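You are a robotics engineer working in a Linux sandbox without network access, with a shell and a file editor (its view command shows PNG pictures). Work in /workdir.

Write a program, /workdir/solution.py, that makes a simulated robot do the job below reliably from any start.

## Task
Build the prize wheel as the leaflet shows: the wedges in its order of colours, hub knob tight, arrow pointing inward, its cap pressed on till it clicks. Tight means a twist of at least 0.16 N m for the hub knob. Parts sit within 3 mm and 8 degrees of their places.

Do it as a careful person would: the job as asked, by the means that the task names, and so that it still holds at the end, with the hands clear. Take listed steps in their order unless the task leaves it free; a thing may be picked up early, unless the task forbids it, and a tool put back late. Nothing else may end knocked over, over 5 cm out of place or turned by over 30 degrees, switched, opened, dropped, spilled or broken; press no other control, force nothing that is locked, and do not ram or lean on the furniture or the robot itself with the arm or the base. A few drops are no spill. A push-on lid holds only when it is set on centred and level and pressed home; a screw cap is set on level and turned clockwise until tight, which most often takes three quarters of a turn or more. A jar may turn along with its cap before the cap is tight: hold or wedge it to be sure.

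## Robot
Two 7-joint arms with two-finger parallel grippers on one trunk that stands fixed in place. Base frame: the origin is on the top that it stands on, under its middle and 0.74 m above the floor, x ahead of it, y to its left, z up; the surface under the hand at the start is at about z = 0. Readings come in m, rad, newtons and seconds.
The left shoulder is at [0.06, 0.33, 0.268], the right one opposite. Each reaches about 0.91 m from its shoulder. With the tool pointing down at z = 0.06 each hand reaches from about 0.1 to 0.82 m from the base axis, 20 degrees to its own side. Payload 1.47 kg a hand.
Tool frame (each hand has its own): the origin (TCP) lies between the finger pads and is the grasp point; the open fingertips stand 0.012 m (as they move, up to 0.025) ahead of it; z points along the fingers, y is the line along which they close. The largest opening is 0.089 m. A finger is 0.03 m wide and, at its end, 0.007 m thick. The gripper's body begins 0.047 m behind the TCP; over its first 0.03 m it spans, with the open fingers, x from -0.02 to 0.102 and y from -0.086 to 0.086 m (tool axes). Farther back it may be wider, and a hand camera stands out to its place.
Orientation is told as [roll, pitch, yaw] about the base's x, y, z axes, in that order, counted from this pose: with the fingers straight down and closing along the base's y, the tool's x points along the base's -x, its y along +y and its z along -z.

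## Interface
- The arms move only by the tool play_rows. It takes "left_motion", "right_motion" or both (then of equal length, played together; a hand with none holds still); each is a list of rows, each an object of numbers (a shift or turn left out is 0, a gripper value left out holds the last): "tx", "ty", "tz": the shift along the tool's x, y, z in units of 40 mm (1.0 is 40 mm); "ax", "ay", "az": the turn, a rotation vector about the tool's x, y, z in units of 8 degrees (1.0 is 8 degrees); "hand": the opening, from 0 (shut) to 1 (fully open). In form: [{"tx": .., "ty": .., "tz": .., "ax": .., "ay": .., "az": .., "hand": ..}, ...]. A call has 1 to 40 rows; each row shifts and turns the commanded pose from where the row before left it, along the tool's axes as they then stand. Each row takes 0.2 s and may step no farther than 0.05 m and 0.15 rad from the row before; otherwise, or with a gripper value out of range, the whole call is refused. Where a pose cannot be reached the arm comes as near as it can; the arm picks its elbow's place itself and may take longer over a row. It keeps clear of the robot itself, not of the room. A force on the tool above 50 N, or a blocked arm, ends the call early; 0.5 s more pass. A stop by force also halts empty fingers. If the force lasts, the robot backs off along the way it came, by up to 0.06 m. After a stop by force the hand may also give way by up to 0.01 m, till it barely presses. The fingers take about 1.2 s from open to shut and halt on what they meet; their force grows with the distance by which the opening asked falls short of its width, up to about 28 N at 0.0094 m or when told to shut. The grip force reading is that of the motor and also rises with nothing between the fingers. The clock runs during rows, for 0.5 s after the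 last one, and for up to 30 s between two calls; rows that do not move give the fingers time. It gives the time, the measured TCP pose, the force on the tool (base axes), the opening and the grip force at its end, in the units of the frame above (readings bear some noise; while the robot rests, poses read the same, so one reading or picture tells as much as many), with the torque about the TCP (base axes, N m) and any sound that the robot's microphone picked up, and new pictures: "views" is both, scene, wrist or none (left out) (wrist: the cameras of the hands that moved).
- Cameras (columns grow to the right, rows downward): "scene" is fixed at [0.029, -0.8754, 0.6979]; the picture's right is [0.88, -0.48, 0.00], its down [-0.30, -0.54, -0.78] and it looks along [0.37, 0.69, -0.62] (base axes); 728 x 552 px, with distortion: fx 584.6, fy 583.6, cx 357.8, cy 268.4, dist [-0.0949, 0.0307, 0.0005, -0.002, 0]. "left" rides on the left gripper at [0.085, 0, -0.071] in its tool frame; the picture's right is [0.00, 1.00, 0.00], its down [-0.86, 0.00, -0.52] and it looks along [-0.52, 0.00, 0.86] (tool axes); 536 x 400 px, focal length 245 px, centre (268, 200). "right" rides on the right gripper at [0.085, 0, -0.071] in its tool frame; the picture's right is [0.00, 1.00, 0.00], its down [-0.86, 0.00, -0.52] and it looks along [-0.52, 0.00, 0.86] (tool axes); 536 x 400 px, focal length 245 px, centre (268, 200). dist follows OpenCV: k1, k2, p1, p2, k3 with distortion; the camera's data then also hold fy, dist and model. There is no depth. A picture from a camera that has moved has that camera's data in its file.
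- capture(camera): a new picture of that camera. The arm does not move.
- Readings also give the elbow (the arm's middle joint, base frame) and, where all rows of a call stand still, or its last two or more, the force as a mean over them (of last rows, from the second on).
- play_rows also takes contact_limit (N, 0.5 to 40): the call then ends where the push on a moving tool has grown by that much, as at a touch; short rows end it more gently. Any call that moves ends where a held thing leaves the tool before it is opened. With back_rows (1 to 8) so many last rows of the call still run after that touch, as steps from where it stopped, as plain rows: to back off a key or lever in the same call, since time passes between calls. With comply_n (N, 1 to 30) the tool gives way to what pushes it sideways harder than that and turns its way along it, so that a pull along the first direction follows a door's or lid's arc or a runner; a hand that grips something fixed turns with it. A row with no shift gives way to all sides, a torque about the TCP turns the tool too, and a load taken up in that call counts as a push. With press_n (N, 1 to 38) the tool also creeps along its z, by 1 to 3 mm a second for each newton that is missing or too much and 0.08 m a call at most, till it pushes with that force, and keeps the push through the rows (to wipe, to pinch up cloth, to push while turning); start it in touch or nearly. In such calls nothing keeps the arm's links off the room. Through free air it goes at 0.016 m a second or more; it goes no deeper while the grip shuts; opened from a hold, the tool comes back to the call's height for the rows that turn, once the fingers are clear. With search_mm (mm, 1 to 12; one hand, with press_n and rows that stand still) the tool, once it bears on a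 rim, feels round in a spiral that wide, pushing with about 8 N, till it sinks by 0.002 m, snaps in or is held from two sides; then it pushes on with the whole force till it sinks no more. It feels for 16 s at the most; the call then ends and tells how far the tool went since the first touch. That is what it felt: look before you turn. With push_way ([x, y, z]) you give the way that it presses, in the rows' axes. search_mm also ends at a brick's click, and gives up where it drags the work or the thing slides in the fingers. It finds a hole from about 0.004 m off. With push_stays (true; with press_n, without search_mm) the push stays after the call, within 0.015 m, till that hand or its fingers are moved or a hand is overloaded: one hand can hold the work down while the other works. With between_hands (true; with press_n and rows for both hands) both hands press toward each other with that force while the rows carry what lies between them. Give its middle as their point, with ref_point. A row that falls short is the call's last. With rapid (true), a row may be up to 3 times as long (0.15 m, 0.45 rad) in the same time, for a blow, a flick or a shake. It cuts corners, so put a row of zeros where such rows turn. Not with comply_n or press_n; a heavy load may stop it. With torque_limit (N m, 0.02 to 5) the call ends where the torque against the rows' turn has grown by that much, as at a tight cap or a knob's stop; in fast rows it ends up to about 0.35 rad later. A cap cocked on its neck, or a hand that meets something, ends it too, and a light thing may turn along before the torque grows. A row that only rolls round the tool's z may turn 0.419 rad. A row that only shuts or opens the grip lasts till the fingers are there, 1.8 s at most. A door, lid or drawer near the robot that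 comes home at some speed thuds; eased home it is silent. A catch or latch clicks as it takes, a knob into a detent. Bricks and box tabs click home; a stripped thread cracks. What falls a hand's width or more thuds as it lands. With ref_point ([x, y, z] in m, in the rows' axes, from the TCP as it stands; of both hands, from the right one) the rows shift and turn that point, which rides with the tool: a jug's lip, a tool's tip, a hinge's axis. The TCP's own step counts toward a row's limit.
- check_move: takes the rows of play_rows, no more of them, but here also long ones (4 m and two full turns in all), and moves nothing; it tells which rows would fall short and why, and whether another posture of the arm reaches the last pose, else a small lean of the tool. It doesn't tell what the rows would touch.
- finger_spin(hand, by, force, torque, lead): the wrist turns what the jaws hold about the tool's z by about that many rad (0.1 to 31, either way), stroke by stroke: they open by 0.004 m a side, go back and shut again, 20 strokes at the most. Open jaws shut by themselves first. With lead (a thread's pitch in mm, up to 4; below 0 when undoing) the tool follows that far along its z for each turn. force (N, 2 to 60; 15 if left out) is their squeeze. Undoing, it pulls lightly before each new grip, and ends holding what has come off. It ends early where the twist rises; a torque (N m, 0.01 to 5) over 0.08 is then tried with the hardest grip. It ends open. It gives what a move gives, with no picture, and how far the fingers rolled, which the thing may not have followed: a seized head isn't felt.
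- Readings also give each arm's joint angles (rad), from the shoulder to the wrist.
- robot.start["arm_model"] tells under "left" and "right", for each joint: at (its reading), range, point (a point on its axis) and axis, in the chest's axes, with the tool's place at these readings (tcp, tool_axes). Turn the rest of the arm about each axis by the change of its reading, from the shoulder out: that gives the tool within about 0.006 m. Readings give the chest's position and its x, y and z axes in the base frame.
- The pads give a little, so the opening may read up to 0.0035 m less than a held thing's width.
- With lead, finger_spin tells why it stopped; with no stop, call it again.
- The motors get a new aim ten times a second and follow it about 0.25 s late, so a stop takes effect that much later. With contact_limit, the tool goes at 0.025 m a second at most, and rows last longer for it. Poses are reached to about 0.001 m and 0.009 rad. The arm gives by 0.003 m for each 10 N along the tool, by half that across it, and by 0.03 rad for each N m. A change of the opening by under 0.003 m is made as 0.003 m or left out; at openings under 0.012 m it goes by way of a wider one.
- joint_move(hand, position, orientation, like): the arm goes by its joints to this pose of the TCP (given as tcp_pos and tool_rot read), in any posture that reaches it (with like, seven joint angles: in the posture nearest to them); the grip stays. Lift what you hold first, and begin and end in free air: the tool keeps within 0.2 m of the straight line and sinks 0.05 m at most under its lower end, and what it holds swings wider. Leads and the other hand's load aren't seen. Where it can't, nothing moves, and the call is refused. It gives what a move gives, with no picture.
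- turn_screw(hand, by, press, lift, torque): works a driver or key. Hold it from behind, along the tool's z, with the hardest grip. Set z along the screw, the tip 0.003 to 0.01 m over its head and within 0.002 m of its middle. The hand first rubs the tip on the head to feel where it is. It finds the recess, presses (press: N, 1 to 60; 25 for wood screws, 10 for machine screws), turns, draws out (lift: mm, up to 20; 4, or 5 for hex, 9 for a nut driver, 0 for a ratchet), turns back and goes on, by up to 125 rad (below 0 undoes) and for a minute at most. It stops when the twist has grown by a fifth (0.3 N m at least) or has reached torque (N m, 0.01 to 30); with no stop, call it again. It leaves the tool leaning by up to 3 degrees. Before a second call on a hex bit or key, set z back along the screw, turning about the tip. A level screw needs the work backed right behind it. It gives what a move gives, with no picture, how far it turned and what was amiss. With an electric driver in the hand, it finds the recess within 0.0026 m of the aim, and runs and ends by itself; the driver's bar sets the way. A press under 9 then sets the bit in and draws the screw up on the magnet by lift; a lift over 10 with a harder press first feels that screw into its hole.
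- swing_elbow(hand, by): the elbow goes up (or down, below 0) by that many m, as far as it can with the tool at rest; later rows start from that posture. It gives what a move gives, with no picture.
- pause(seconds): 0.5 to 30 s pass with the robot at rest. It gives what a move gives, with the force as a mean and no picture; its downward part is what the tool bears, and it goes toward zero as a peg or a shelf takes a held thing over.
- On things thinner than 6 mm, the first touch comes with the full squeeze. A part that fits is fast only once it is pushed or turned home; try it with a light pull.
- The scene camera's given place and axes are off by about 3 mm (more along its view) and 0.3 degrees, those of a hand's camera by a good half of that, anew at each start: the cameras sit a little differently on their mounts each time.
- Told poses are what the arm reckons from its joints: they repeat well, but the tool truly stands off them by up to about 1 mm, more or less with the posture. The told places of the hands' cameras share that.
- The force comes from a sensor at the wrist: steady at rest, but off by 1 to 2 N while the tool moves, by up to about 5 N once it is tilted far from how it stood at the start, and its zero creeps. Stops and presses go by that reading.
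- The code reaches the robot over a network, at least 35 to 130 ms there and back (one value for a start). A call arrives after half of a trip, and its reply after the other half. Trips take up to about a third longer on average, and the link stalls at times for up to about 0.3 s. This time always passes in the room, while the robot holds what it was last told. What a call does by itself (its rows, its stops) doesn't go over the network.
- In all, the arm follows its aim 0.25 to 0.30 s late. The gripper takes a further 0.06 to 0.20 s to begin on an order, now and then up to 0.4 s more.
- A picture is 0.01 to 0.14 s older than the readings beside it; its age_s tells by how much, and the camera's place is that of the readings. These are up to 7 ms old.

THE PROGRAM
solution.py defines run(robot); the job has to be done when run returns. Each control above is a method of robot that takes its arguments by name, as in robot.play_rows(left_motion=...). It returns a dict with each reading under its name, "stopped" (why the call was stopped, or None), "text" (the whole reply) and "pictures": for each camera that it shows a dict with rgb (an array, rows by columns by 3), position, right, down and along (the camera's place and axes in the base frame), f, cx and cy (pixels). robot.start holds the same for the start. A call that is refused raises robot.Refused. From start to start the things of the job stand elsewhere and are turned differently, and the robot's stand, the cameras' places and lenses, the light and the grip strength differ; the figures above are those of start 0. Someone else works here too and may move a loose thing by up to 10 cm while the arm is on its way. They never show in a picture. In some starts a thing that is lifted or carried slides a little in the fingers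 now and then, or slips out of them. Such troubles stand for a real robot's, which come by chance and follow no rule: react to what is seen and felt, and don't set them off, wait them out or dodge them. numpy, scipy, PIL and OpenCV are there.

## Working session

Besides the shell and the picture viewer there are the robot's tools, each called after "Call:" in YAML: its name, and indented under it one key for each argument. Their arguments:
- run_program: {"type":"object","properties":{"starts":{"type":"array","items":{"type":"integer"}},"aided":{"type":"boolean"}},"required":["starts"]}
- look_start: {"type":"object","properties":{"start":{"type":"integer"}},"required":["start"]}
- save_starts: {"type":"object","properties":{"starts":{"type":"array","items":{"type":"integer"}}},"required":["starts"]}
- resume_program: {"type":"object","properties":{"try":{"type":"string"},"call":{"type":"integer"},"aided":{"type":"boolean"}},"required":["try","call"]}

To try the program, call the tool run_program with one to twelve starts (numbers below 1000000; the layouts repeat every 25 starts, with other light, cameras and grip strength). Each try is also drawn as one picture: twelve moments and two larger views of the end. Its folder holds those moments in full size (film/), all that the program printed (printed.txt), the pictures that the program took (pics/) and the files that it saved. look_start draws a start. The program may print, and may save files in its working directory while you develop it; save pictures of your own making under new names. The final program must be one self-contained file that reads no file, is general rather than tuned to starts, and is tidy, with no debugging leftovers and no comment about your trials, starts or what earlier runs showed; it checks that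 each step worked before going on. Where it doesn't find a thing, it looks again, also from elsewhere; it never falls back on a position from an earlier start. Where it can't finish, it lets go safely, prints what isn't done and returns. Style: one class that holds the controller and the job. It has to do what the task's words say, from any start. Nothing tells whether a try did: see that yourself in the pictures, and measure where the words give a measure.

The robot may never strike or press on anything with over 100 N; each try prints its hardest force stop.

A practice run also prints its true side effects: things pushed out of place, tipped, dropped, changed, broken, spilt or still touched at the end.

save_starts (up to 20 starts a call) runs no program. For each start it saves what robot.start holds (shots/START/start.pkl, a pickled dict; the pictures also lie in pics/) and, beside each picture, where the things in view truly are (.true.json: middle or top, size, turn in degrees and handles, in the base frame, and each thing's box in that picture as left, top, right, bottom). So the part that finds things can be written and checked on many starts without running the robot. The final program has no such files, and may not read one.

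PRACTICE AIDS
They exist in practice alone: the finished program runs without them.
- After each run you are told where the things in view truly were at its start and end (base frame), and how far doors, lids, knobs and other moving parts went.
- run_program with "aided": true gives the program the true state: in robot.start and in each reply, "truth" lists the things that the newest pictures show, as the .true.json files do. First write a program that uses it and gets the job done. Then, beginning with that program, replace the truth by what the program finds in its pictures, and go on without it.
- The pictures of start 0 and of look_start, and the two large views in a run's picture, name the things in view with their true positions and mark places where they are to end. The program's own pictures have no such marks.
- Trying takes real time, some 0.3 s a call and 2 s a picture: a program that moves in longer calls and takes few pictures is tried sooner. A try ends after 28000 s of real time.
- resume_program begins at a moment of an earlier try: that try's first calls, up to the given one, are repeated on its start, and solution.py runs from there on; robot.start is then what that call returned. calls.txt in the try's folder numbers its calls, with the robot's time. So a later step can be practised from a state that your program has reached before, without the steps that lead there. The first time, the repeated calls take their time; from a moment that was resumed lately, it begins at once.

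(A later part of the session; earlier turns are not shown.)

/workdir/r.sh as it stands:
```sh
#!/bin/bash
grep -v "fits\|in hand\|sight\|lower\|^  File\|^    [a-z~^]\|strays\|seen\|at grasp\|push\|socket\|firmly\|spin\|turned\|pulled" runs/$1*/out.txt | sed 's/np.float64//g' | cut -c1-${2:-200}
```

Call:
run_program:
  starts: [100,103,106,114,119,121,122,123,124,117,101,111]

```text
start 100: the program ran to its end; ended at 746 s after 365 calls; force stops 0; side effects: none; picture: runs/037_start100/film.png
truly, at the start (base frame, m): wheel base middle [0.414, -0.045, 0.042], turned -78.0 degrees; thrust bearing middle [0.422, -0.3, 0.006], turned 61.0 degrees; wheel disc middle [0.59, -0.381, 0.015], turned 79.0 degrees; teal wedge middle [0.378, 0.171, 0.013], turned -76.0 degrees; yellow wedge middle [0.177, 0.492, 0.013], turned -154.0 degrees; purple wedge middle [0.544, 0.268, 0.013], turned 179.0 degrees; red wedge middle [0.273, 0.298, 0.013], turned -6.0 degrees; teal wedge middle [0.535, 0.374, 0.013], turned 165.0 degrees; yellow wedge middle [0.156, 0.169, 0.013], turned 11.0 degrees; purple wedge middle [0.411, 0.297, 0.013], turned -162.0 degrees; red wedge middle [0.368, 0.504, 0.013], turned -98.0 degrees; keeper ring middle [0.155, -0.19, 0.006], turned 153.0 degrees; brass spacer middle [0.321, -0.236, 0.005], turned 4.0 degrees; pointer post middle [0.486, 0.157, 0.037], turned -58.0 degrees; pointer arrow middle [0.404, -0.533, 0.005], turned -116.0 degrees; hub knob middle [0.231, -0.299, 0.014], turned 12.0 degrees
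truly, at the end (base frame, m): wheel base middle [0.414, -0.045, 0.042], turned -78.0 degrees; wheel disc middle [0.414, -0.045, 0.047], turned 101.0 degrees; teal wedge middle [0.426, -0.105, 0.051], turned -79.0 degrees; yellow wedge middle [0.464, -0.08, 0.051], turned -34.0 degrees; purple wedge middle [0.474, -0.033, 0.051], turned 11.0 degrees; red wedge middle [0.448, 0.006, 0.051], turned 57.0 degrees; teal wedge middle [0.402, 0.015, 0.051], turned 102.0 degrees; yellow wedge middle [0.362, -0.011, 0.051], turned 147.0 degrees; purple wedge middle [0.353, -0.057, 0.051], turned -168.0 degrees; red wedge middle [0.379, -0.096, 0.051], turned -124.0 degrees; keeper ring middle [0.414, -0.045, 0.052], turned 160.0 degrees; brass spacer middle [0.414, -0.045, 0.067], turned 15.0 degrees; pointer post middle [0.532, -0.122, 0.057], turned -123.0 degrees; pointer arrow middle [0.516, -0.111, 0.077], turned -33.0 degrees; hub knob middle [0.414, -0.045, 0.087], turned 5.0 degrees; pointer cap middle [0.532, -0.122, 0.091], turned 147.0 degrees
wall 2247 cpu 50 built 17

start 103: the program ran to its end; ended at 726 s after 366 calls; force stops 0; side effects: none; picture: runs/037_start103/film.png
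truly, at the start (base frame, m): wheel base middle [0.381, 0.086, 0.042], turned -89.0 degrees; thrust bearing middle [0.276, -0.453, 0.006], turned -124.0 degrees; wheel disc middle [0.444, -0.2, 0.015], turned -80.0 degrees; teal wedge middle [0.287, 0.276, 0.013], turned 17.0 degrees; yellow wedge middle [0.272, 0.475, 0.013], turned -88.0 degrees; purple wedge middle [0.621, 0.379, 0.013], turned -6.0 degrees; red wedge middle [0.412, 0.383, 0.013], turned 111.0 degrees; teal wedge middle [0.556, 0.533, 0.013], turned 96.0 degrees; yellow wedge middle [0.173, 0.092, 0.013], turned -115.0 degrees; purple wedge middle [0.149, 0.249, 0.013], turned -90.0 degrees; red wedge middle [0.393, 0.514, 0.013], turned -15.0 degrees; keeper ring middle [0.142, -0.133, 0.006], turned 84.0 degrees; brass spacer middle [0.264, -0.221, 0.005], turned -56.0 degrees; pointer post middle [0.428, 0.263, 0.037], turned -74.0 degrees; pointer arrow middle [0.457, -0.404, 0.005], turned -57.0 degrees; hub knob middle [0.61, -0.381, 0.014], turned -161.0 degrees
truly, at the end (base frame, m): wheel base middle [0.381, 0.086, 0.042], turned -89.0 degrees; wheel disc middle [0.381, 0.085, 0.047], turned 0.0 degrees; teal wedge middle [0.381, 0.025, 0.051], turned -90.0 degrees; yellow wedge middle [0.424, 0.042, 0.051], turned -45.0 degrees; purple wedge middle [0.441, 0.086, 0.051], turned 0.0 degrees; red wedge middle [0.338, 0.042, 0.051], turned -135.0 degrees; teal wedge middle [0.381, 0.146, 0.051], turned 90.0 degrees; yellow wedge middle [0.338, 0.128, 0.051], turned 135.0 degrees; purple wedge middle [0.32, 0.085, 0.051], turned 180.0 degrees; red wedge middle [0.424, 0.129, 0.051], turned 45.0 degrees; keeper ring middle [0.381, 0.085, 0.052], turned 129.0 degrees; brass spacer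 middle [0.381, 0.085, 0.067], turned -56.0 degrees; pointer post middle [0.483, -0.012, 0.057], turned -44.0 degrees; pointer arrow middle [0.468, 0.002, 0.077], turned -44.0 degrees; hub knob middle [0.381, 0.086, 0.087], turned -45.0 degrees; pointer cap middle [0.483, -0.012, 0.091], turned -44.0 degrees
wall 2114 cpu 50 built 17

start 106: the program ran to its end; ended at 749 s after 381 calls; force stops 0; side effects: none; picture: runs/037_start106/film.png
truly, at the start (base frame, m): wheel base middle [0.405, 0.066, 0.042], turned -90.0 degrees; thrust bearing middle [0.162, 0.028, 0.006], turned 69.0 degrees; wheel disc middle [0.412, -0.231, 0.015], turned -66.0 degrees; teal wedge middle [0.333, 0.274, 0.013], turned -12.0 degrees; yellow wedge middle [0.178, 0.492, 0.013], turned -95.0 degrees; purple wedge middle [0.659, 0.373, 0.013], turned -158.0 degrees; red wedge middle [0.186, 0.379, 0.013], turned 1.0 degrees; teal wedge middle [0.551, 0.454, 0.013], turned 91.0 degrees; yellow wedge middle [0.167, 0.249, 0.013], turned -22.0 degrees; purple wedge middle [0.348, 0.425, 0.013], turned 36.0 degrees; red wedge middle [0.549, 0.566, 0.013], turned -90.0 degrees; keeper ring middle [0.168, -0.058, 0.006], turned -24.0 degrees; brass spacer middle [0.203, -0.269, 0.005], turned 14.0 degrees; pointer post middle [0.483, 0.254, 0.037], turned -116.0 degrees; pointer arrow middle [0.651, -0.197, 0.005], turned 32.0 degrees; hub knob middle [0.575, -0.472, 0.014], turned -141.0 degrees
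truly, at the end (base frame, m): wheel base middle [0.404, 0.067, 0.042], turned -90.0 degrees; wheel disc middle [0.405, 0.066, 0.047], turned -2.0 degrees; teal wedge middle [0.403, 0.005, 0.051], turned -92.0 degrees; yellow wedge middle [0.363, 0.111, 0.051], turned 133.0 degrees; purple wedge middle [0.345, 0.068, 0.051], turned 178.0 degrees; red wedge middle [0.449, 0.108, 0.051], turned 43.0 degrees; teal wedge middle [0.407, 0.127, 0.051], turned 88.0 degrees; yellow wedge middle [0.446, 0.022, 0.051], turned -46.0 degrees; purple wedge middle [0.466, 0.065, 0.051], turned -2.0 degrees; red wedge middle [0.361, 0.024, 0.051], turned -136.0 degrees; keeper ring middle [0.405, 0.066, 0.052], turned -48.0 degrees; brass spacer middle [0.404, 0.067, 0.067], turned -10.0 degrees; pointer post middle [0.505, -0.033, 0.057], turned -135.0 degrees; pointer arrow middle [0.491, -0.019, 0.077], turned -44.0 degrees; hub knob middle [0.404, 0.067, 0.087], turned -113.0 degrees; pointer cap middle [0.505, -0.033, 0.091], turned 46.0 degrees
wall 2307 cpu 55 built 17

start 114: the program ran to its end; ended at 806 s after 388 calls; force stops 0; side effects: none; picture: runs/037_start114/film.png
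truly, at the start (base frame, m): wheel base middle [0.522, -0.228, 0.042], turned -46.0 degrees; thrust bearing middle [0.468, -0.478, 0.006], turned 57.0 degrees; wheel disc middle [0.744, -0.402, 0.015], turned -32.0 degrees; teal wedge middle [0.311, -0.157, 0.013], turned -6.0 degrees; yellow wedge middle [0.084, -0.136, 0.013], turned 172.0 degrees; purple wedge middle [0.404, -0.052, 0.013], turned -50.0 degrees; red wedge middle [0.21, -0.104, 0.013], turned 42.0 degrees; teal wedge middle [0.45, 0.189, 0.013], turned -31.0 degrees; yellow wedge middle [0.423, -0.407, 0.013], turned 36.0 degrees; purple wedge middle [0.205, -0.302, 0.013], turned 7.0 degrees; red wedge middle [0.297, 0.073, 0.013], turned 162.0 degrees; keeper ring middle [0.492, -0.561, 0.006], turned -36.0 degrees; brass spacer middle [0.875, -0.596, 0.005], turned 83.0 degrees; pointer post middle [0.481, -0.024, 0.037], turned -2.0 degrees; pointer arrow middle [0.662, -0.73, 0.005], turned 77.0 degrees; hub knob middle [0.57, -0.467, 0.014], turned -140.0 degrees
truly, at the end (base frame, m): wheel base middle [0.52, -0.228, 0.042], turned -47.0 degrees; wheel disc middle [0.521, -0.228, 0.047], turned -50.0 degrees; teal wedge middle [0.481, -0.181, 0.051], turned 130.0 degrees; yellow wedge middle [0.459, -0.223, 0.051], turned 175.0 degrees; purple wedge middle [0.474, -0.267, 0.051], turned -140.0 degrees; red wedge middle [0.525, -0.168, 0.051], turned 85.0 degrees; teal wedge middle [0.56, -0.275, 0.051], turned -51.0 degrees; yellow wedge middle [0.582, -0.234, 0.051], turned -5.0 degrees; purple wedge middle [0.567, -0.188, 0.051], turned 40.0 degrees; red wedge middle [0.515, -0.289, 0.051], turned -95.0 degrees; keeper ring middle [0.521, -0.227, 0.052], turned -18.0 degrees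; brass spacer middle [0.521, -0.228, 0.067], turned 167.0 degrees; pointer post middle [0.662, -0.232, 0.057], turned -2.0 degrees; pointer arrow middle [0.642, -0.231, 0.077], turned -2.0 degrees; hub knob middle [0.52, -0.228, 0.087], turned -73.0 degrees; pointer cap middle [0.662, -0.232, 0.091], turned 178.0 degrees
wall 2548 cpu 73 built 17

start 119: the program ran to its end; ended at 829 s after 402 calls; force stops 0; side effects: none; picture: runs/037_start119/film.png
truly, at the start (base frame, m): wheel base middle [0.385, 0.033, 0.042], turned -90.0 degrees; thrust bearing middle [0.178, -0.388, 0.006], turned -39.0 degrees; wheel disc middle [0.394, -0.25, 0.015], turned -80.0 degrees; teal wedge middle [0.387, 0.215, 0.013], turned 2.0 degrees; yellow wedge middle [0.341, 0.436, 0.013], turned -85.0 degrees; purple wedge middle [0.485, 0.356, 0.013], turned 41.0 degrees; teal wedge middle [0.517, 0.487, 0.013], turned -54.0 degrees; purple wedge middle [0.302, 0.313, 0.013], turned 180.0 degrees; keeper ring middle [0.149, -0.242, 0.006], turned 153.0 degrees; brass spacer middle [0.28, -0.441, 0.005], turned 62.0 degrees; pointer post middle [0.382, 0.291, 0.037], turned -90.0 degrees; pointer arrow middle [0.573, -0.332, 0.005], turned -22.0 degrees; hub knob middle [0.192, -0.156, 0.014], turned 13.0 degrees; pointer cap middle [0.417, -0.443, 0.008], turned 134.0 degrees; leaflet middle [0.633, 0.03, 0.133], turned -90.0 degrees
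truly, at the end (base frame, m): wheel base middle [0.385, 0.033, 0.042], turned -90.0 degrees; wheel disc middle [0.385, 0.033, 0.047], turned -47.0 degrees; teal wedge middle [0.383, -0.027, 0.051], turned -93.0 degrees; yellow wedge middle [0.426, -0.011, 0.051], turned -47.0 degrees; purple wedge middle [0.446, 0.031, 0.051], turned -2.0 degrees; red wedge middle [0.43, 0.074, 0.051], turned 43.0 degrees; teal wedge middle [0.388, 0.094, 0.051], turned 88.0 degrees; yellow wedge middle [0.344, 0.079, 0.051], turned 133.0 degrees; purple wedge middle [0.324, 0.035, 0.051], turned 177.0 degrees; red wedge middle [0.341, -0.008, 0.051], turned -138.0 degrees; keeper ring middle [0.386, 0.033, 0.052], turned 128.0 degrees; brass spacer middle [0.385, 0.034, 0.067], turned 127.0 degrees; pointer post middle [0.485, -0.067, 0.057], turned 135.0 degrees; pointer arrow middle [0.471, -0.053, 0.077], turned -46.0 degrees; hub knob middle [0.385, 0.033, 0.087], turned -7.0 degrees; pointer cap middle [0.485, -0.067, 0.091], turned 135.0 degrees
wall 2440 cpu 60 built 17

start 121: the program ran to its end; ended at 728 s after 367 calls; force stops 0; side effects: none; picture: runs/037_start121/film.png
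truly, at the start (base frame, m): wheel base middle [0.363, 0.161, 0.042], turned 180.0 degrees; thrust bearing middle [0.126, 0.12, 0.006], turned 156.0 degrees; wheel disc middle [0.444, -0.1, 0.015], turned -80.0 degrees; teal wedge middle [0.113, 0.476, 0.013], turned 67.0 degrees; yellow wedge middle [0.265, 0.616, 0.013], turned 130.0 degrees; purple wedge middle [0.653, 0.57, 0.013], turned 178.0 degrees; red wedge middle [0.376, 0.359, 0.013], turned 108.0 degrees; teal wedge middle [0.53, 0.597, 0.013], turned 168.0 degrees; yellow wedge middle [0.201, 0.356, 0.013], turned -78.0 degrees; purple wedge middle [0.4, 0.492, 0.013], turned 165.0 degrees; red wedge middle [0.411, 0.638, 0.013], turned 126.0 degrees; keeper ring middle [0.252, -0.03, 0.006], turned 159.0 degrees; pointer post middle [0.51, 0.249, 0.037], turned -83.0 degrees; pointer arrow middle [0.155, -0.07, 0.005], turned 41.0 degrees; hub knob middle [0.237, -0.112, 0.014], turned -107.0 degrees; pointer cap middle [0.738, -0.185, 0.008], turned -110.0 degrees
truly, at the end (base frame, m): wheel base middle [0.362, 0.16, 0.042], turned 180.0 degrees; wheel disc middle [0.362, 0.16, 0.047], turned -48.0 degrees; teal wedge middle [0.302, 0.163, 0.051], turned 177.0 degrees; yellow wedge middle [0.408, 0.201, 0.051], turned 42.0 degrees; purple wedge middle [0.359, 0.099, 0.051], turned -93.0 degrees; red wedge middle [0.403, 0.115, 0.051], turned -48.0 degrees; teal wedge middle [0.423, 0.157, 0.051], turned -3.0 degrees; yellow wedge middle [0.317, 0.119, 0.051], turned -137.0 degrees; purple wedge middle [0.365, 0.221, 0.051], turned 87.0 degrees; red wedge middle [0.321, 0.205, 0.051], turned 132.0 degrees; keeper ring middle [0.362, 0.161, 0.052], turned 133.0 degrees; brass spacer middle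 [0.362, 0.16, 0.067], turned -9.0 degrees; pointer arrow middle [0.276, 0.075, 0.077], turned -135.0 degrees; hub knob middle [0.362, 0.16, 0.087], turned -102.0 degrees; pointer cap middle [0.262, 0.06, 0.091], turned -45.0 degrees; leaflet middle [0.683, 0.18, 0.133], turned -90.0 degrees
wall 2215 cpu 53 built 17

start 122: the program ran to its end; ended at 787 s after 382 calls; force stops 0; side effects: none; picture: runs/037_start122/film.png
truly, at the start (base frame, m): wheel base middle [0.414, -0.027, 0.042], turned -91.0 degrees; thrust bearing middle [0.226, -0.149, 0.006], turned -111.0 degrees; wheel disc middle [0.444, -0.3, 0.015], turned -80.0 degrees; teal wedge middle [0.221, -0.045, 0.013], turned 21.0 degrees; yellow wedge middle [0.356, 0.456, 0.013], turned -11.0 degrees; purple wedge middle [0.534, 0.307, 0.013], turned 11.0 degrees; red wedge middle [0.198, 0.161, 0.013], turned 14.0 degrees; teal wedge middle [0.649, 0.352, 0.013], turned -27.0 degrees; yellow wedge middle [0.346, 0.169, 0.013], turned 104.0 degrees; purple wedge middle [0.415, 0.311, 0.013], turned 169.0 degrees; red wedge middle [0.291, 0.284, 0.013], turned 122.0 degrees; keeper ring middle [0.094, -0.21, 0.006], turned -90.0 degrees; brass spacer middle [0.274, -0.231, 0.005], turned 28.0 degrees; pointer post middle [0.429, 0.204, 0.037], turned -65.0 degrees; pointer arrow middle [0.561, -0.504, 0.005], turned 70.0 degrees; hub knob middle [0.259, -0.391, 0.014], turned -153.0 degrees
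truly, at the end (base frame, m): wheel base middle [0.414, -0.027, 0.042], turned -91.0 degrees; wheel disc middle [0.414, -0.027, 0.047], turned -2.0 degrees; teal wedge middle [0.412, -0.088, 0.051], turned -91.0 degrees; yellow wedge middle [0.455, -0.071, 0.051], turned -47.0 degrees; purple wedge middle [0.354, -0.025, 0.051], turned 179.0 degrees; red wedge middle [0.37, -0.068, 0.051], turned -137.0 degrees; teal wedge middle [0.416, 0.033, 0.051], turned 89.0 degrees; yellow wedge middle [0.373, 0.017, 0.051], turned 134.0 degrees; purple wedge middle [0.475, -0.029, 0.051], turned -2.0 degrees; red wedge middle [0.458, 0.015, 0.051], turned 43.0 degrees; keeper ring middle [0.415, -0.028, 0.052], turned -46.0 degrees; brass spacer middle [0.414, -0.027, 0.067], turned 72.0 degrees; pointer post middle [0.512, -0.13, 0.057], turned -136.0 degrees; pointer arrow middle [0.498, -0.115, 0.077], turned -46.0 degrees; hub knob middle [0.414, -0.027, 0.087], turned -70.0 degrees; pointer cap middle [0.512, -0.13, 0.091], turned 44.0 degrees
wall 2189 cpu 55 built 17

start 123: the program ran to its end; ended at 930 s after 444 calls; force stops 0; side effects: none; picture: runs/037_start123/film.png
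truly, at the start (base frame, m): wheel base middle [0.442, -0.311, 0.042], turned -89.0 degrees; thrust bearing middle [0.206, -0.278, 0.006], turned 123.0 degrees; wheel disc middle [0.385, -0.599, 0.015], turned -74.0 degrees; teal wedge middle [0.393, -0.117, 0.013], turned -6.0 degrees; purple wedge middle [0.614, 0.001, 0.013], turned 166.0 degrees; red wedge middle [0.25, 0.036, 0.013], turned 95.0 degrees; teal wedge middle [0.589, 0.141, 0.013], turned 77.0 degrees; yellow wedge middle [0.256, -0.1, 0.013], turned 154.0 degrees; purple wedge middle [0.491, 0.001, 0.013], turned 148.0 degrees; red wedge middle [0.337, 0.149, 0.013], turned 71.0 degrees; keeper ring middle [0.192, -0.604, 0.006], turned -164.0 degrees; brass spacer middle [0.278, -0.332, 0.005], turned 17.0 degrees; pointer post middle [0.53, -0.141, 0.037], turned -57.0 degrees; pointer arrow middle [0.631, -0.653, 0.005], turned 52.0 degrees; hub knob middle [0.117, -0.661, 0.014], turned -161.0 degrees; pointer cap middle [0.354, -0.816, 0.008], turned -172.0 degrees
truly, at the end (base frame, m): wheel base middle [0.443, -0.311, 0.042], turned -89.0 degrees; wheel disc middle [0.443, -0.311, 0.047], turned 0.0 degrees; teal wedge middle [0.443, -0.372, 0.051], turned -90.0 degrees; yellow wedge middle [0.486, -0.354, 0.051], turned -45.0 degrees; purple wedge middle [0.504, -0.311, 0.051], turned 0.0 degrees; red wedge middle [0.399, -0.354, 0.051], turned -135.0 degrees; teal wedge middle [0.444, -0.25, 0.051], turned 90.0 degrees; yellow wedge middle [0.399, -0.268, 0.051], turned 136.0 degrees; purple wedge middle [0.382, -0.311, 0.051], turned 180.0 degrees; red wedge middle [0.486, -0.268, 0.051], turned 46.0 degrees; keeper ring middle [0.443, -0.311, 0.052], turned -74.0 degrees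; brass spacer middle [0.443, -0.311, 0.067], turned -29.0 degrees; pointer post middle [0.545, -0.409, 0.057], turned -44.0 degrees; pointer arrow middle [0.531, -0.394, 0.077], turned -44.0 degrees; hub knob middle [0.443, -0.311, 0.087], turned -42.0 degrees; pointer cap middle [0.545, -0.409, 0.091], turned -134.0 degrees
wall 2614 cpu 84 built 17

start 124: the program ran to its end; ended at 753 s after 375 calls; force stops 0; side effects: none; picture: runs/037_start124/film.png
truly, at the start (base frame, m): wheel base middle [0.425, 0.01, 0.042], turned -89.0 degrees; thrust bearing middle [0.159, -0.243, 0.006], turned -31.0 degrees; wheel disc middle [0.42, -0.314, 0.015], turned -89.0 degrees; teal wedge middle [0.274, 0.234, 0.013], turned 132.0 degrees; yellow wedge middle [0.281, 0.527, 0.013], turned 179.0 degrees; purple wedge middle [0.55, 0.264, 0.013], turned -174.0 degrees; red wedge middle [0.274, 0.392, 0.013], turned -16.0 degrees; teal wedge middle [0.488, 0.437, 0.013], turned 5.0 degrees; yellow wedge middle [0.219, 0.054, 0.013], turned -99.0 degrees; purple wedge middle [0.439, 0.295, 0.013], turned 180.0 degrees; red wedge middle [0.381, 0.418, 0.013], turned -1.0 degrees; keeper ring middle [0.154, -0.4, 0.006], turned -113.0 degrees; brass spacer middle [0.262, -0.204, 0.005], turned 64.0 degrees; pointer post middle [0.444, 0.232, 0.037], turned -113.0 degrees; pointer arrow middle [0.492, -0.52, 0.005], turned -53.0 degrees; hub knob middle [0.596, -0.506, 0.014], turned -20.0 degrees
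truly, at the end (base frame, m): wheel base middle [0.423, 0.012, 0.042], turned -89.0 degrees; wheel disc middle [0.423, 0.012, 0.047], turned -42.0 degrees; teal wedge middle [0.426, -0.049, 0.051], turned -88.0 degrees; yellow wedge middle [0.379, 0.053, 0.051], turned 138.0 degrees; purple wedge middle [0.483, 0.015, 0.051], turned 2.0 degrees; red wedge middle [0.381, -0.034, 0.051], turned -132.0 degrees; teal wedge middle [0.42, 0.073, 0.051], turned 93.0 degrees; yellow wedge middle [0.468, -0.029, 0.051], turned -42.0 degrees; purple wedge middle [0.362, 0.009, 0.051], turned -179.0 degrees; red wedge middle [0.464, 0.057, 0.051], turned 47.0 degrees; keeper ring middle [0.424, 0.012, 0.052], turned -111.0 degrees; brass spacer middle [0.423, 0.012, 0.067], turned 111.0 degrees; pointer post middle [0.525, -0.086, 0.057], turned -134.0 degrees; pointer arrow middle [0.511, -0.072, 0.077], turned -44.0 degrees; hub knob middle [0.423, 0.012, 0.087], turned 36.0 degrees; pointer cap middle [0.525, -0.086, 0.091], turned 46.0 degrees
wall 2231 cpu 60 built 17

start 117: the program ran to its end; ended at 848 s after 390 calls; force stops 0; side effects: none; picture: runs/037_start117/film.png
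truly, at the start (base frame, m): wheel base middle [0.363, 0.085, 0.042], turned -90.0 degrees; thrust bearing middle [0.064, -0.141, 0.006], turned -79.0 degrees; wheel disc middle [0.397, -0.222, 0.015], turned -74.0 degrees; teal wedge middle [0.172, 0.269, 0.013], turned 39.0 degrees; yellow wedge middle [0.144, 0.483, 0.013], turned -83.0 degrees; purple wedge middle [0.347, 0.579, 0.013], turned -76.0 degrees; red wedge middle [0.135, 0.145, 0.013], turned 5.0 degrees; teal wedge middle [0.62, 0.497, 0.013], turned 166.0 degrees; yellow wedge middle [0.528, 0.383, 0.013], turned -75.0 degrees; purple wedge middle [0.316, 0.292, 0.013], turned -115.0 degrees; red wedge middle [0.402, 0.446, 0.013], turned 132.0 degrees; keeper ring middle [0.131, 0.042, 0.006], turned 130.0 degrees; brass spacer middle [0.181, -0.134, 0.005], turned 72.0 degrees; pointer post middle [0.523, 0.144, 0.037], turned -100.0 degrees; pointer arrow middle [0.539, -0.42, 0.005], turned 134.0 degrees; hub knob middle [0.718, -0.376, 0.014], turned -71.0 degrees
truly, at the end (base frame, m): wheel base middle [0.362, 0.085, 0.042], turned -90.0 degrees; wheel disc middle [0.363, 0.086, 0.047], turned 0.0 degrees; teal wedge middle [0.363, 0.146, 0.051], turned 91.0 degrees; yellow wedge middle [0.405, 0.044, 0.051], turned -45.0 degrees; purple wedge middle [0.424, 0.087, 0.051], turned 0.0 degrees; red wedge middle [0.32, 0.043, 0.051], turned -134.0 degrees; teal wedge middle [0.363, 0.025, 0.051], turned -90.0 degrees; yellow wedge middle [0.32, 0.129, 0.051], turned 136.0 degrees; purple wedge middle [0.302, 0.086, 0.051], turned -179.0 degrees; red wedge middle [0.406, 0.129, 0.051], turned 45.0 degrees; keeper ring middle [0.362, 0.086, 0.052], turned 82.0 degrees; brass spacer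 middle [0.363, 0.086, 0.067], turned 118.0 degrees; pointer post middle [0.462, -0.014, 0.057], turned -135.0 degrees; pointer arrow middle [0.548, -0.148, 0.008], turned -89.0 degrees; hub knob middle [0.362, 0.085, 0.087], turned -7.0 degrees; pointer cap middle [0.702, -0.219, 0.008], turned -88.0 degrees
wall 2362 cpu 95 built 15 ipped
Stopped, because the arrow lies where it cannot be gripped. Not fitted: arrow, cap.

start 101: the program ran to its end; ended at 821 s after 358 calls; force stops 0; side effects: none; picture: runs/037_start101/film.png
truly, at the start (base frame, m): wheel base middle [0.284, -0.379, 0.042], turned 89.0 degrees; thrust bearing middle [0.092, -0.527, 0.006], turned 171.0 degrees; wheel disc middle [0.381, -0.692, 0.015], turned 3.0 degrees; teal wedge middle [0.29, -0.178, 0.013], turned -32.0 degrees; yellow wedge middle [0.152, 0.12, 0.013], turned -79.0 degrees; purple wedge middle [0.414, -0.088, 0.013], turned 9.0 degrees; red wedge middle [0.465, -0.34, 0.013], turned 179.0 degrees; teal wedge middle [0.473, 0.062, 0.013], turned -105.0 degrees; yellow wedge middle [0.152, -0.146, 0.013], turned 25.0 degrees; purple wedge middle [0.626, -0.076, 0.013], turned 165.0 degrees; red wedge middle [0.321, 0.081, 0.013], turned -16.0 degrees; keeper ring middle [0.066, -0.831, 0.006], turned -107.0 degrees; brass spacer middle [0.047, -0.675, 0.005], turned 169.0 degrees; pointer post middle [0.451, -0.172, 0.037], turned -115.0 degrees; pointer arrow middle [0.385, -0.89, 0.005], turned 101.0 degrees; hub knob middle [0.676, -0.713, 0.014], turned 118.0 degrees
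truly, at the end (base frame, m): wheel base middle [0.284, -0.379, 0.042], turned 89.0 degrees; wheel disc middle [0.283, -0.379, 0.047], turned 44.0 degrees; teal wedge middle [0.284, -0.318, 0.051], turned 89.0 degrees; yellow wedge middle [0.241, -0.335, 0.051], turned 134.0 degrees; purple wedge middle [0.223, -0.378, 0.051], turned 179.0 degrees; red wedge middle [0.239, -0.421, 0.051], turned -136.0 degrees; teal wedge middle [0.281, -0.44, 0.051], turned -91.0 degrees; yellow wedge middle [0.326, -0.423, 0.051], turned -45.0 degrees; purple wedge middle [0.345, -0.38, 0.051], turned 0.0 degrees; red wedge middle [0.328, -0.337, 0.051], turned 44.0 degrees; keeper ring middle [0.283, -0.379, 0.052], turned -86.0 degrees; brass spacer middle [0.283, -0.379, 0.067], turned -169.0 degrees; pointer post middle [0.186, -0.277, 0.057], turned 44.0 degrees; pointer arrow middle [0.2, -0.291, 0.077], turned 133.0 degrees; hub knob middle [0.284, -0.379, 0.087], turned 148.0 degrees; pointer cap middle [0.186, -0.277, 0.091], turned -137.0 degrees
wall 2452 cpu 96 built 17

start 111: the program ran to its end; ended at 864 s after 410 calls; force stops 0; side effects: none; picture: runs/037_start111/film.png
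truly, at the start (base frame, m): wheel base middle [0.436, 0.138, 0.042], turned -85.0 degrees; thrust bearing middle [0.218, -0.076, 0.006], turned -177.0 degrees; wheel disc middle [0.426, -0.14, 0.015], turned -76.0 degrees; teal wedge middle [0.194, 0.126, 0.013], turned -7.0 degrees; yellow wedge middle [0.248, 0.524, 0.013], turned -136.0 degrees; purple wedge middle [0.589, 0.45, 0.013], turned 43.0 degrees; red wedge middle [0.077, 0.177, 0.013], turned 46.0 degrees; teal wedge middle [0.589, 0.597, 0.013], turned 102.0 degrees; yellow wedge middle [0.222, 0.274, 0.013], turned -16.0 degrees; purple wedge middle [0.204, 0.386, 0.013], turned 174.0 degrees; red wedge middle [0.466, 0.616, 0.013], turned 140.0 degrees; keeper ring middle [0.211, 0.03, 0.006], turned 112.0 degrees; pointer post middle [0.434, 0.346, 0.037], turned -45.0 degrees; pointer arrow middle [0.218, -0.342, 0.005], turned -93.0 degrees; hub knob middle [0.343, -0.37, 0.014], turned 70.0 degrees; pointer cap middle [0.46, -0.305, 0.008], turned 35.0 degrees
truly, at the end (base frame, m): wheel base middle [0.435, 0.138, 0.042], turned -85.0 degrees; wheel disc middle [0.435, 0.137, 0.047], turned -87.0 degrees; teal wedge middle [0.431, 0.198, 0.051], turned 93.0 degrees; yellow wedge middle [0.389, 0.177, 0.051], turned 138.0 degrees; purple wedge middle [0.374, 0.133, 0.051], turned -176.0 degrees; red wedge middle [0.395, 0.091, 0.051], turned -132.0 degrees; teal wedge middle [0.439, 0.076, 0.051], turned -86.0 degrees; yellow wedge middle [0.48, 0.097, 0.051], turned -41.0 degrees; purple wedge middle [0.495, 0.141, 0.051], turned 4.0 degrees; red wedge middle [0.476, 0.182, 0.051], turned 49.0 degrees; keeper ring middle [0.435, 0.138, 0.052], turned 93.0 degrees; brass spacer middle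 [0.435, 0.137, 0.067], turned -176.0 degrees; pointer post middle [0.544, 0.047, 0.057], turned 140.0 degrees; pointer arrow middle [0.529, 0.061, 0.077], turned -40.0 degrees; hub knob middle [0.435, 0.138, 0.087], turned 129.0 degrees; pointer cap middle [0.544, 0.047, 0.091], turned 51.0 degrees
wall 2571 cpu 77 built 17
```

```bash
cd /workdir; for d in runs/037*; do echo "== $d"; grep "LOST\|SETBACK\|WIDTH\|rescue\|examined\|ADOPT\|SPUN\|LEAN\|RELAY\|seen 0\.[0-4]\|SLID" $d/out.txt | sed 's/np.float64//g' | cut -c1-130; done
```

```text
== runs/037_start100
   LEAN 0.81 [0.  0.3 0. ]
== runs/037_start101
SETBACK not seated 30
   examined bearing 0.75 [ 283.3 -379.2   20.9  -24.3   29.4   -2.7] 2
ADOPTED bearing
   in hand 0.82 [ -0.2  -0.1   1.7 119.8 -23.5  -4.1] 0.0121 SLID
t=450.5 c253 knob right 4.05 RELAY lean -0.2 yaw -0.39
   LEAN 0.71 [ 1.2 -0.7  0. ]
== runs/037_start103
   LEAN 0.83 [ 0.3 -0.1  0. ]
== runs/037_start106
   seen 0.0 [ 7.  7.  0.  0. -0.  0.]
   LEAN 0.81 [ 0.8 -0.7  0. ]
== runs/037_start111
   in hand 0.75 [  1.4   0.5   0.6  56.3 -81.8 -38.3] 0.012 SLID
   seen 0.0 [  6.9  -7.8  -0.    0.   -0.  -76.7]
   LOST spacer [ 133.5 -161.9  122.9 2813.3 1169.3 -291.1] 
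   examined spacer 0.87 [ 133.4 -158.4    0.1   26.3    4.9   -9.2] 2
   LOST spacer [ 370.3   10.3  126.4 3098.6  274.  -309.6] 
   examined spacer 0.83 [337.9 -26.5  -0.1  22.3 -14.9   1.9] 2
   in hand 0.73 [ 0.   0.  -2.8  0.2  0.   0. ] 0.0404 SLID
   LEAN 0.81 [-0.5 -0.3  0. ]
== runs/037_start114
   seen 0.0 [ 7.  7.  0. -0. -0.  0.]
   in hand 0.87 [ -5.5   2.   -1.3 110.6 391.4 -98.2] 0.012 SLID
   in hand 0.79 [ -0.4   0.1   1.7  19.6 -66.5  22.4] 0.012 SLID
t=444.5 c257 spacer right 9.25 RELAY lean 0.8 yaw -2.75
   in hand 0.75 [ 0.1 -0.1 -2.1  0.   0.   0. ] 0.0404 SLID
   LEAN 0.81 [ 0.6 -0.2  0. ]
== runs/037_start117
   LOST red [  383.5   466.5   130.2  2864.3 -1281.8   -14.5] 
   examined red 0.95 [ 378.9  471.5    0.4  -14.2   -4.6 2417.9] 1
   LOST red [  377.6   472.    121.1 -2931.7  1114.6     3.6] 
   examined red 0.97 [ 372.1  478.5    0.2   -6.5   -6.5 2456.6] 0
   LOST red [  197.5   126.1   133.  -1180.6 -2909.3    -1.2] 
   examined red 0.84 [177.8 131.9   0.2  -0.8  -1.5 -26.3] 0
   LOST arrow [ 521.7 -144.6  134.7 2521.6 1863.    -0.4] 
   examined arrow 0.85 [  553.   -167.2    12.9 -1351.8 -1083.5  1401.2] 89
    self.rescue(part)
  File "solution.py", line 1605, in rescue
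== runs/037_start119
t=112.4 c65 red right 6.08 RELAY lean -0.35 yaw 1.57
   seen 0.0 [  6.5  -7.2  -0.   -0.   -0.  -32. ]
t=278.8 c166 red left 6.66 RELAY lean -0.35 yaw 2.36
   LEAN 0.81 [-0.6 -0.1  0. ]
== runs/037_start121
   seen 0.06 [ 5.7  5.6 -0.   0.   0.  -0. ]
   LEAN 0.78 [2.2 0.  0. ]
   LEAN 0.78 [ 0.  -0.9  0. ]
== runs/037_start122
   seen 0.08 [ -4.6   6.7  -0.    0.    0.  216.5]
   LEAN 0.82 [-0.3 -0.1  0. ]
== runs/037_start123
   LOST bearing [ 206.9 -277.4  110.8 2964.8  597.8 -528.2] 
   examined bearing 0.88 [ 205.1 -277.6    0.9  -23.8   -0.9    5.5] 1
   seen 0.0 [ -2.3  -7.7  -0.   -0.   -0.  -89.6]
   LOST yellow [ 396.3    7.3  133.2 2877.1 1059.5 -296.3] 
   examined yellow 0.9 [ 386.    25.8    0.7   -3.7    0.6 3140.8] 0
   examined knob 0.4 [  322.   -240.      5.    -58.8 -1605.     55.3] 92
   in hand 0.82 [0.  0.1 1.7 0.  0.2 1.8] 0.0158 SLID
   LEAN 0.82 [0.5 0.1 0. ]
== runs/037_start124
   LOST yellow [ 214.2   26.9  111.4 2736.  1544.1    0. ] 
   examined yellow 0.86 [  215.8    21.7     0.2     4.2    -5.3 -1561. ] 0
   in hand 0.76 [  0.8  -0.5   1.3 -68.3 -64.1   6.3] 0.012 SLID
   in hand 0.87 [ 0.1  0.  -2.2  0.   0.4 -8.4] 0.016 SLID
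   in hand 0.54 [ 0.   0.   3.2 -0.1  0.  -4.4] 0.02 SLID
   LEAN 0.86 [ 0.7 -0.3  0. ]
```

```bash
cd /workdir; grep -v "fits" runs/037_start117/out.txt | sed 's/np.float64//g' | tail -42 | cut -c1-170; ls runs/037_start117/self*
```

```text
   in hand 0.62 [-0.1  0.1  0.  -0.1 -0.1 -0. ] 0.0355 
   sight disc 0.79 [-0.4  0.1 -0.1  0.1 -0.2  0.1] 31.8
   lower 0 [-0.2 -0.4  6.9 -1.7  4.4  1.7] [-0.2, -0.5, 0.4] [0.02, -0.02, 0.01] stopped in row 5
   turned [6.283, -0.524] [  361.6    85.1    79.4    -3.3     2.8 -1884. ] [-3.8, -4.2, 2.0] None
   pulled True -1.4 [  361.4    85.1    79.4    -7.6     5.9 -1885. ] [-3.2, -3.7, 0.5] stopped in row 4 (right hand): the force on the tool changed by as much as was ask
   spin 673.6 [ 362.3   84.8   76.    -7.8    9.  1957. ] 0.0522 ['fingers rolled: 18.151', 'strokes: 7']
   spin 740.8 [ 362.4   85.3   72.9    0.8    6.3 2124. ] 0.0522 ['fingers rolled: 15.533', 'strokes: 6']
STOPPED 348 finger_spin the twist at the wrist rose to the torque asked for
   spin 765.4 [ 362.8   85.1   73.2   -0.7  -11.2 -902. ] 0.0525 ['fingers rolled: 0.698', 'strokes: 2', 'stopped: the twist at the wrist rose to the torque asked for']
   sight disc 0.78 [-0.7 -0.5  0.  -0.3  0.5 -0.3] 31.8
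   shows knob 0.75 0.8 [-0.   0.4 -0.1 -0.  -0.  -0.1] 77
t=769.1 c351 post right 0.09 direct lean 0.0 yaw -3.14
   seen 0.95 [ -2.    1.3   0.    0.    0.  -37.4]
   at grasp 0.94 [ 523.   142.9   -0.1    0.    -0.  1371.1] [-0.7 -0.1 -0.4  2.  -3.  28.5] 
   in hand 0.92 [ 0.1 -0.2 -0.1 -0.  -0.1  0. ] 0.0159 
   sight disc 0.75 [-0.3  0.   0.5 -0.4 -0.1 -2.3] 32.3
   socket 0.8 [ 0.5  0.4  0.  -0.   0.  -0.5] 114
   in hand 0.86 [ 0.4  0.1  0.   0.  -0.3  4.1] 0.0159 
   lower 0 [-0.1  0.5  0.4 -3.5  2.9 -3.6] [0.0, -0.1, 0.6] [-0.01, 0.03, 0.01] stopped in row 1
   shows post 0.85 0.77 [ 0.4 -0.3  0.1  0.   0.  -0.3] 117
t=798.6 c370 arrow right 0.45 direct lean 0.0 yaw -3.14
   seen 0.99 [ 0.2 -1.9 -0.  -0.   0.  -4.3]
   at grasp 0.72 [ 525.  -405.4   -0.2   -0.     0.  -797.2] [-0.7  0.2 -0.1  3.   3.   3.4] 
STOPPED 377 joint_move stopped (right hand): the held thing left the tool; the commanded pose is now the measured one
   LOST arrow [ 521.7 -144.6  134.7 2521.6 1863.    -0.4] 
   looked for arrow 382 [] [[0.545, -0.148], [0.545, -0.149]]
   strays 384 2
   strays 386 2
   strays 389 2
      any 11.6/0.85/89 11.5/0.84/88 11.4/0.84/88 11.0/0.82/88 11.0/0.82/88 11.0/0.82/88 10.9/0.85/90 10.7/0.84/90 9.1/0.74/88 9.0/0.74/88
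   examined arrow 0.85 [  553.   -167.2    12.9 -1351.8 -1083.5  1401.2] 89
Traceback (most recent call last):
  File "solution.py", line 1925, in build
    self.fit(kind)
    ~~~~~~~~^^^^^^
  File "solution.py", line 1856, in fit
    self.rescue(part)
    ~~~~~~~~~~~^^^^^^
  File "solution.py", line 1605, in rescue
    raise RuntimeError(f"the {part['kind']} lies where it cannot be gripped")
RuntimeError: the arrow lies where it cannot be gripped
Stopped, because the arrow lies where it cannot be gripped. Not fitted: arrow, cap.
runs/037_start117/self127.pkl
runs/037_start117/self147.pkl
runs/037_start117/self162.pkl
runs/037_start117/self183.pkl
runs/037_start117/self229.pkl
runs/037_start117/self248.pkl
runs/037_start117/self269.pkl
runs/037_start117/self285.pkl
runs/037_start117/self304.pkl
runs/037_start117/self325.pkl
runs/037_start117/self350.pkl
runs/037_start117/self369.pkl
runs/037_start117/self47.pkl
runs/037_start117/self72.pkl
```

```bash
cd /workdir && ls && wc -l src/*.py && cat final.sh build.sh
```

```text
build.sh
dev_job.py
dev_survey.py
dev_x1.py
dev_x2.py
dev_x3.py
dev_x4.py
dev_x5.py
dev_x6.py
devlib.py
dims.py
ds.py
dv.py
ed.py
ex1.py
ex2.py
ex3.py
fake.py
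final.sh
fingercal.py
grid.py
idx.py
kin0.py
lay.py
lg.py
lib.py
mont.py
o.sh
pics
plotlay.py
pv.py
pv2.py
r.sh
rl.py
runs
sh.py
sh2.py
shots
showlog.py
solution.py
src
src_v1
src_v2
src_v3
start0
t.py
t10.py
t11.py
t12.py
t13.py
t14.py
t15.py
t16.py
t17.py
t18.py
t19.py
t2.py
t20.py
t21.py
t22.py
t23.py
t24.py
t25.py
t26.py
t27.py
t28.py
t29.py
t3.py
t30.py
t4.py
t5.py
t6.py
t7.py
t9.py
tmp
vis0.py
   229 src/ctl.py
   222 src/geo.py
    44 src/head.py
   751 src/job.py
   140 src/kin.py
    53 src/leaf.py
   169 src/parts.py
   230 src/see.py
    95 src/survey.py
  1933 total
#!/bin/bash
cd /workdir
./build.sh
grep -v '#D$' lib.py > solution.py
python3 -c "import ast;ast.parse(open('solution.py').read())"
#!/bin/bash
cd /workdir
cat src/head.py src/geo.py <(echo; echo) src/kin.py src/parts.py src/see.py src/leaf.py src/ctl.py src/survey.py $(ls src/job.py 2>/dev/null) > lib.py
cat lib.py "$@" > solution.py
python3 -c "import ast;ast.parse(open('solution.py').read())"
```

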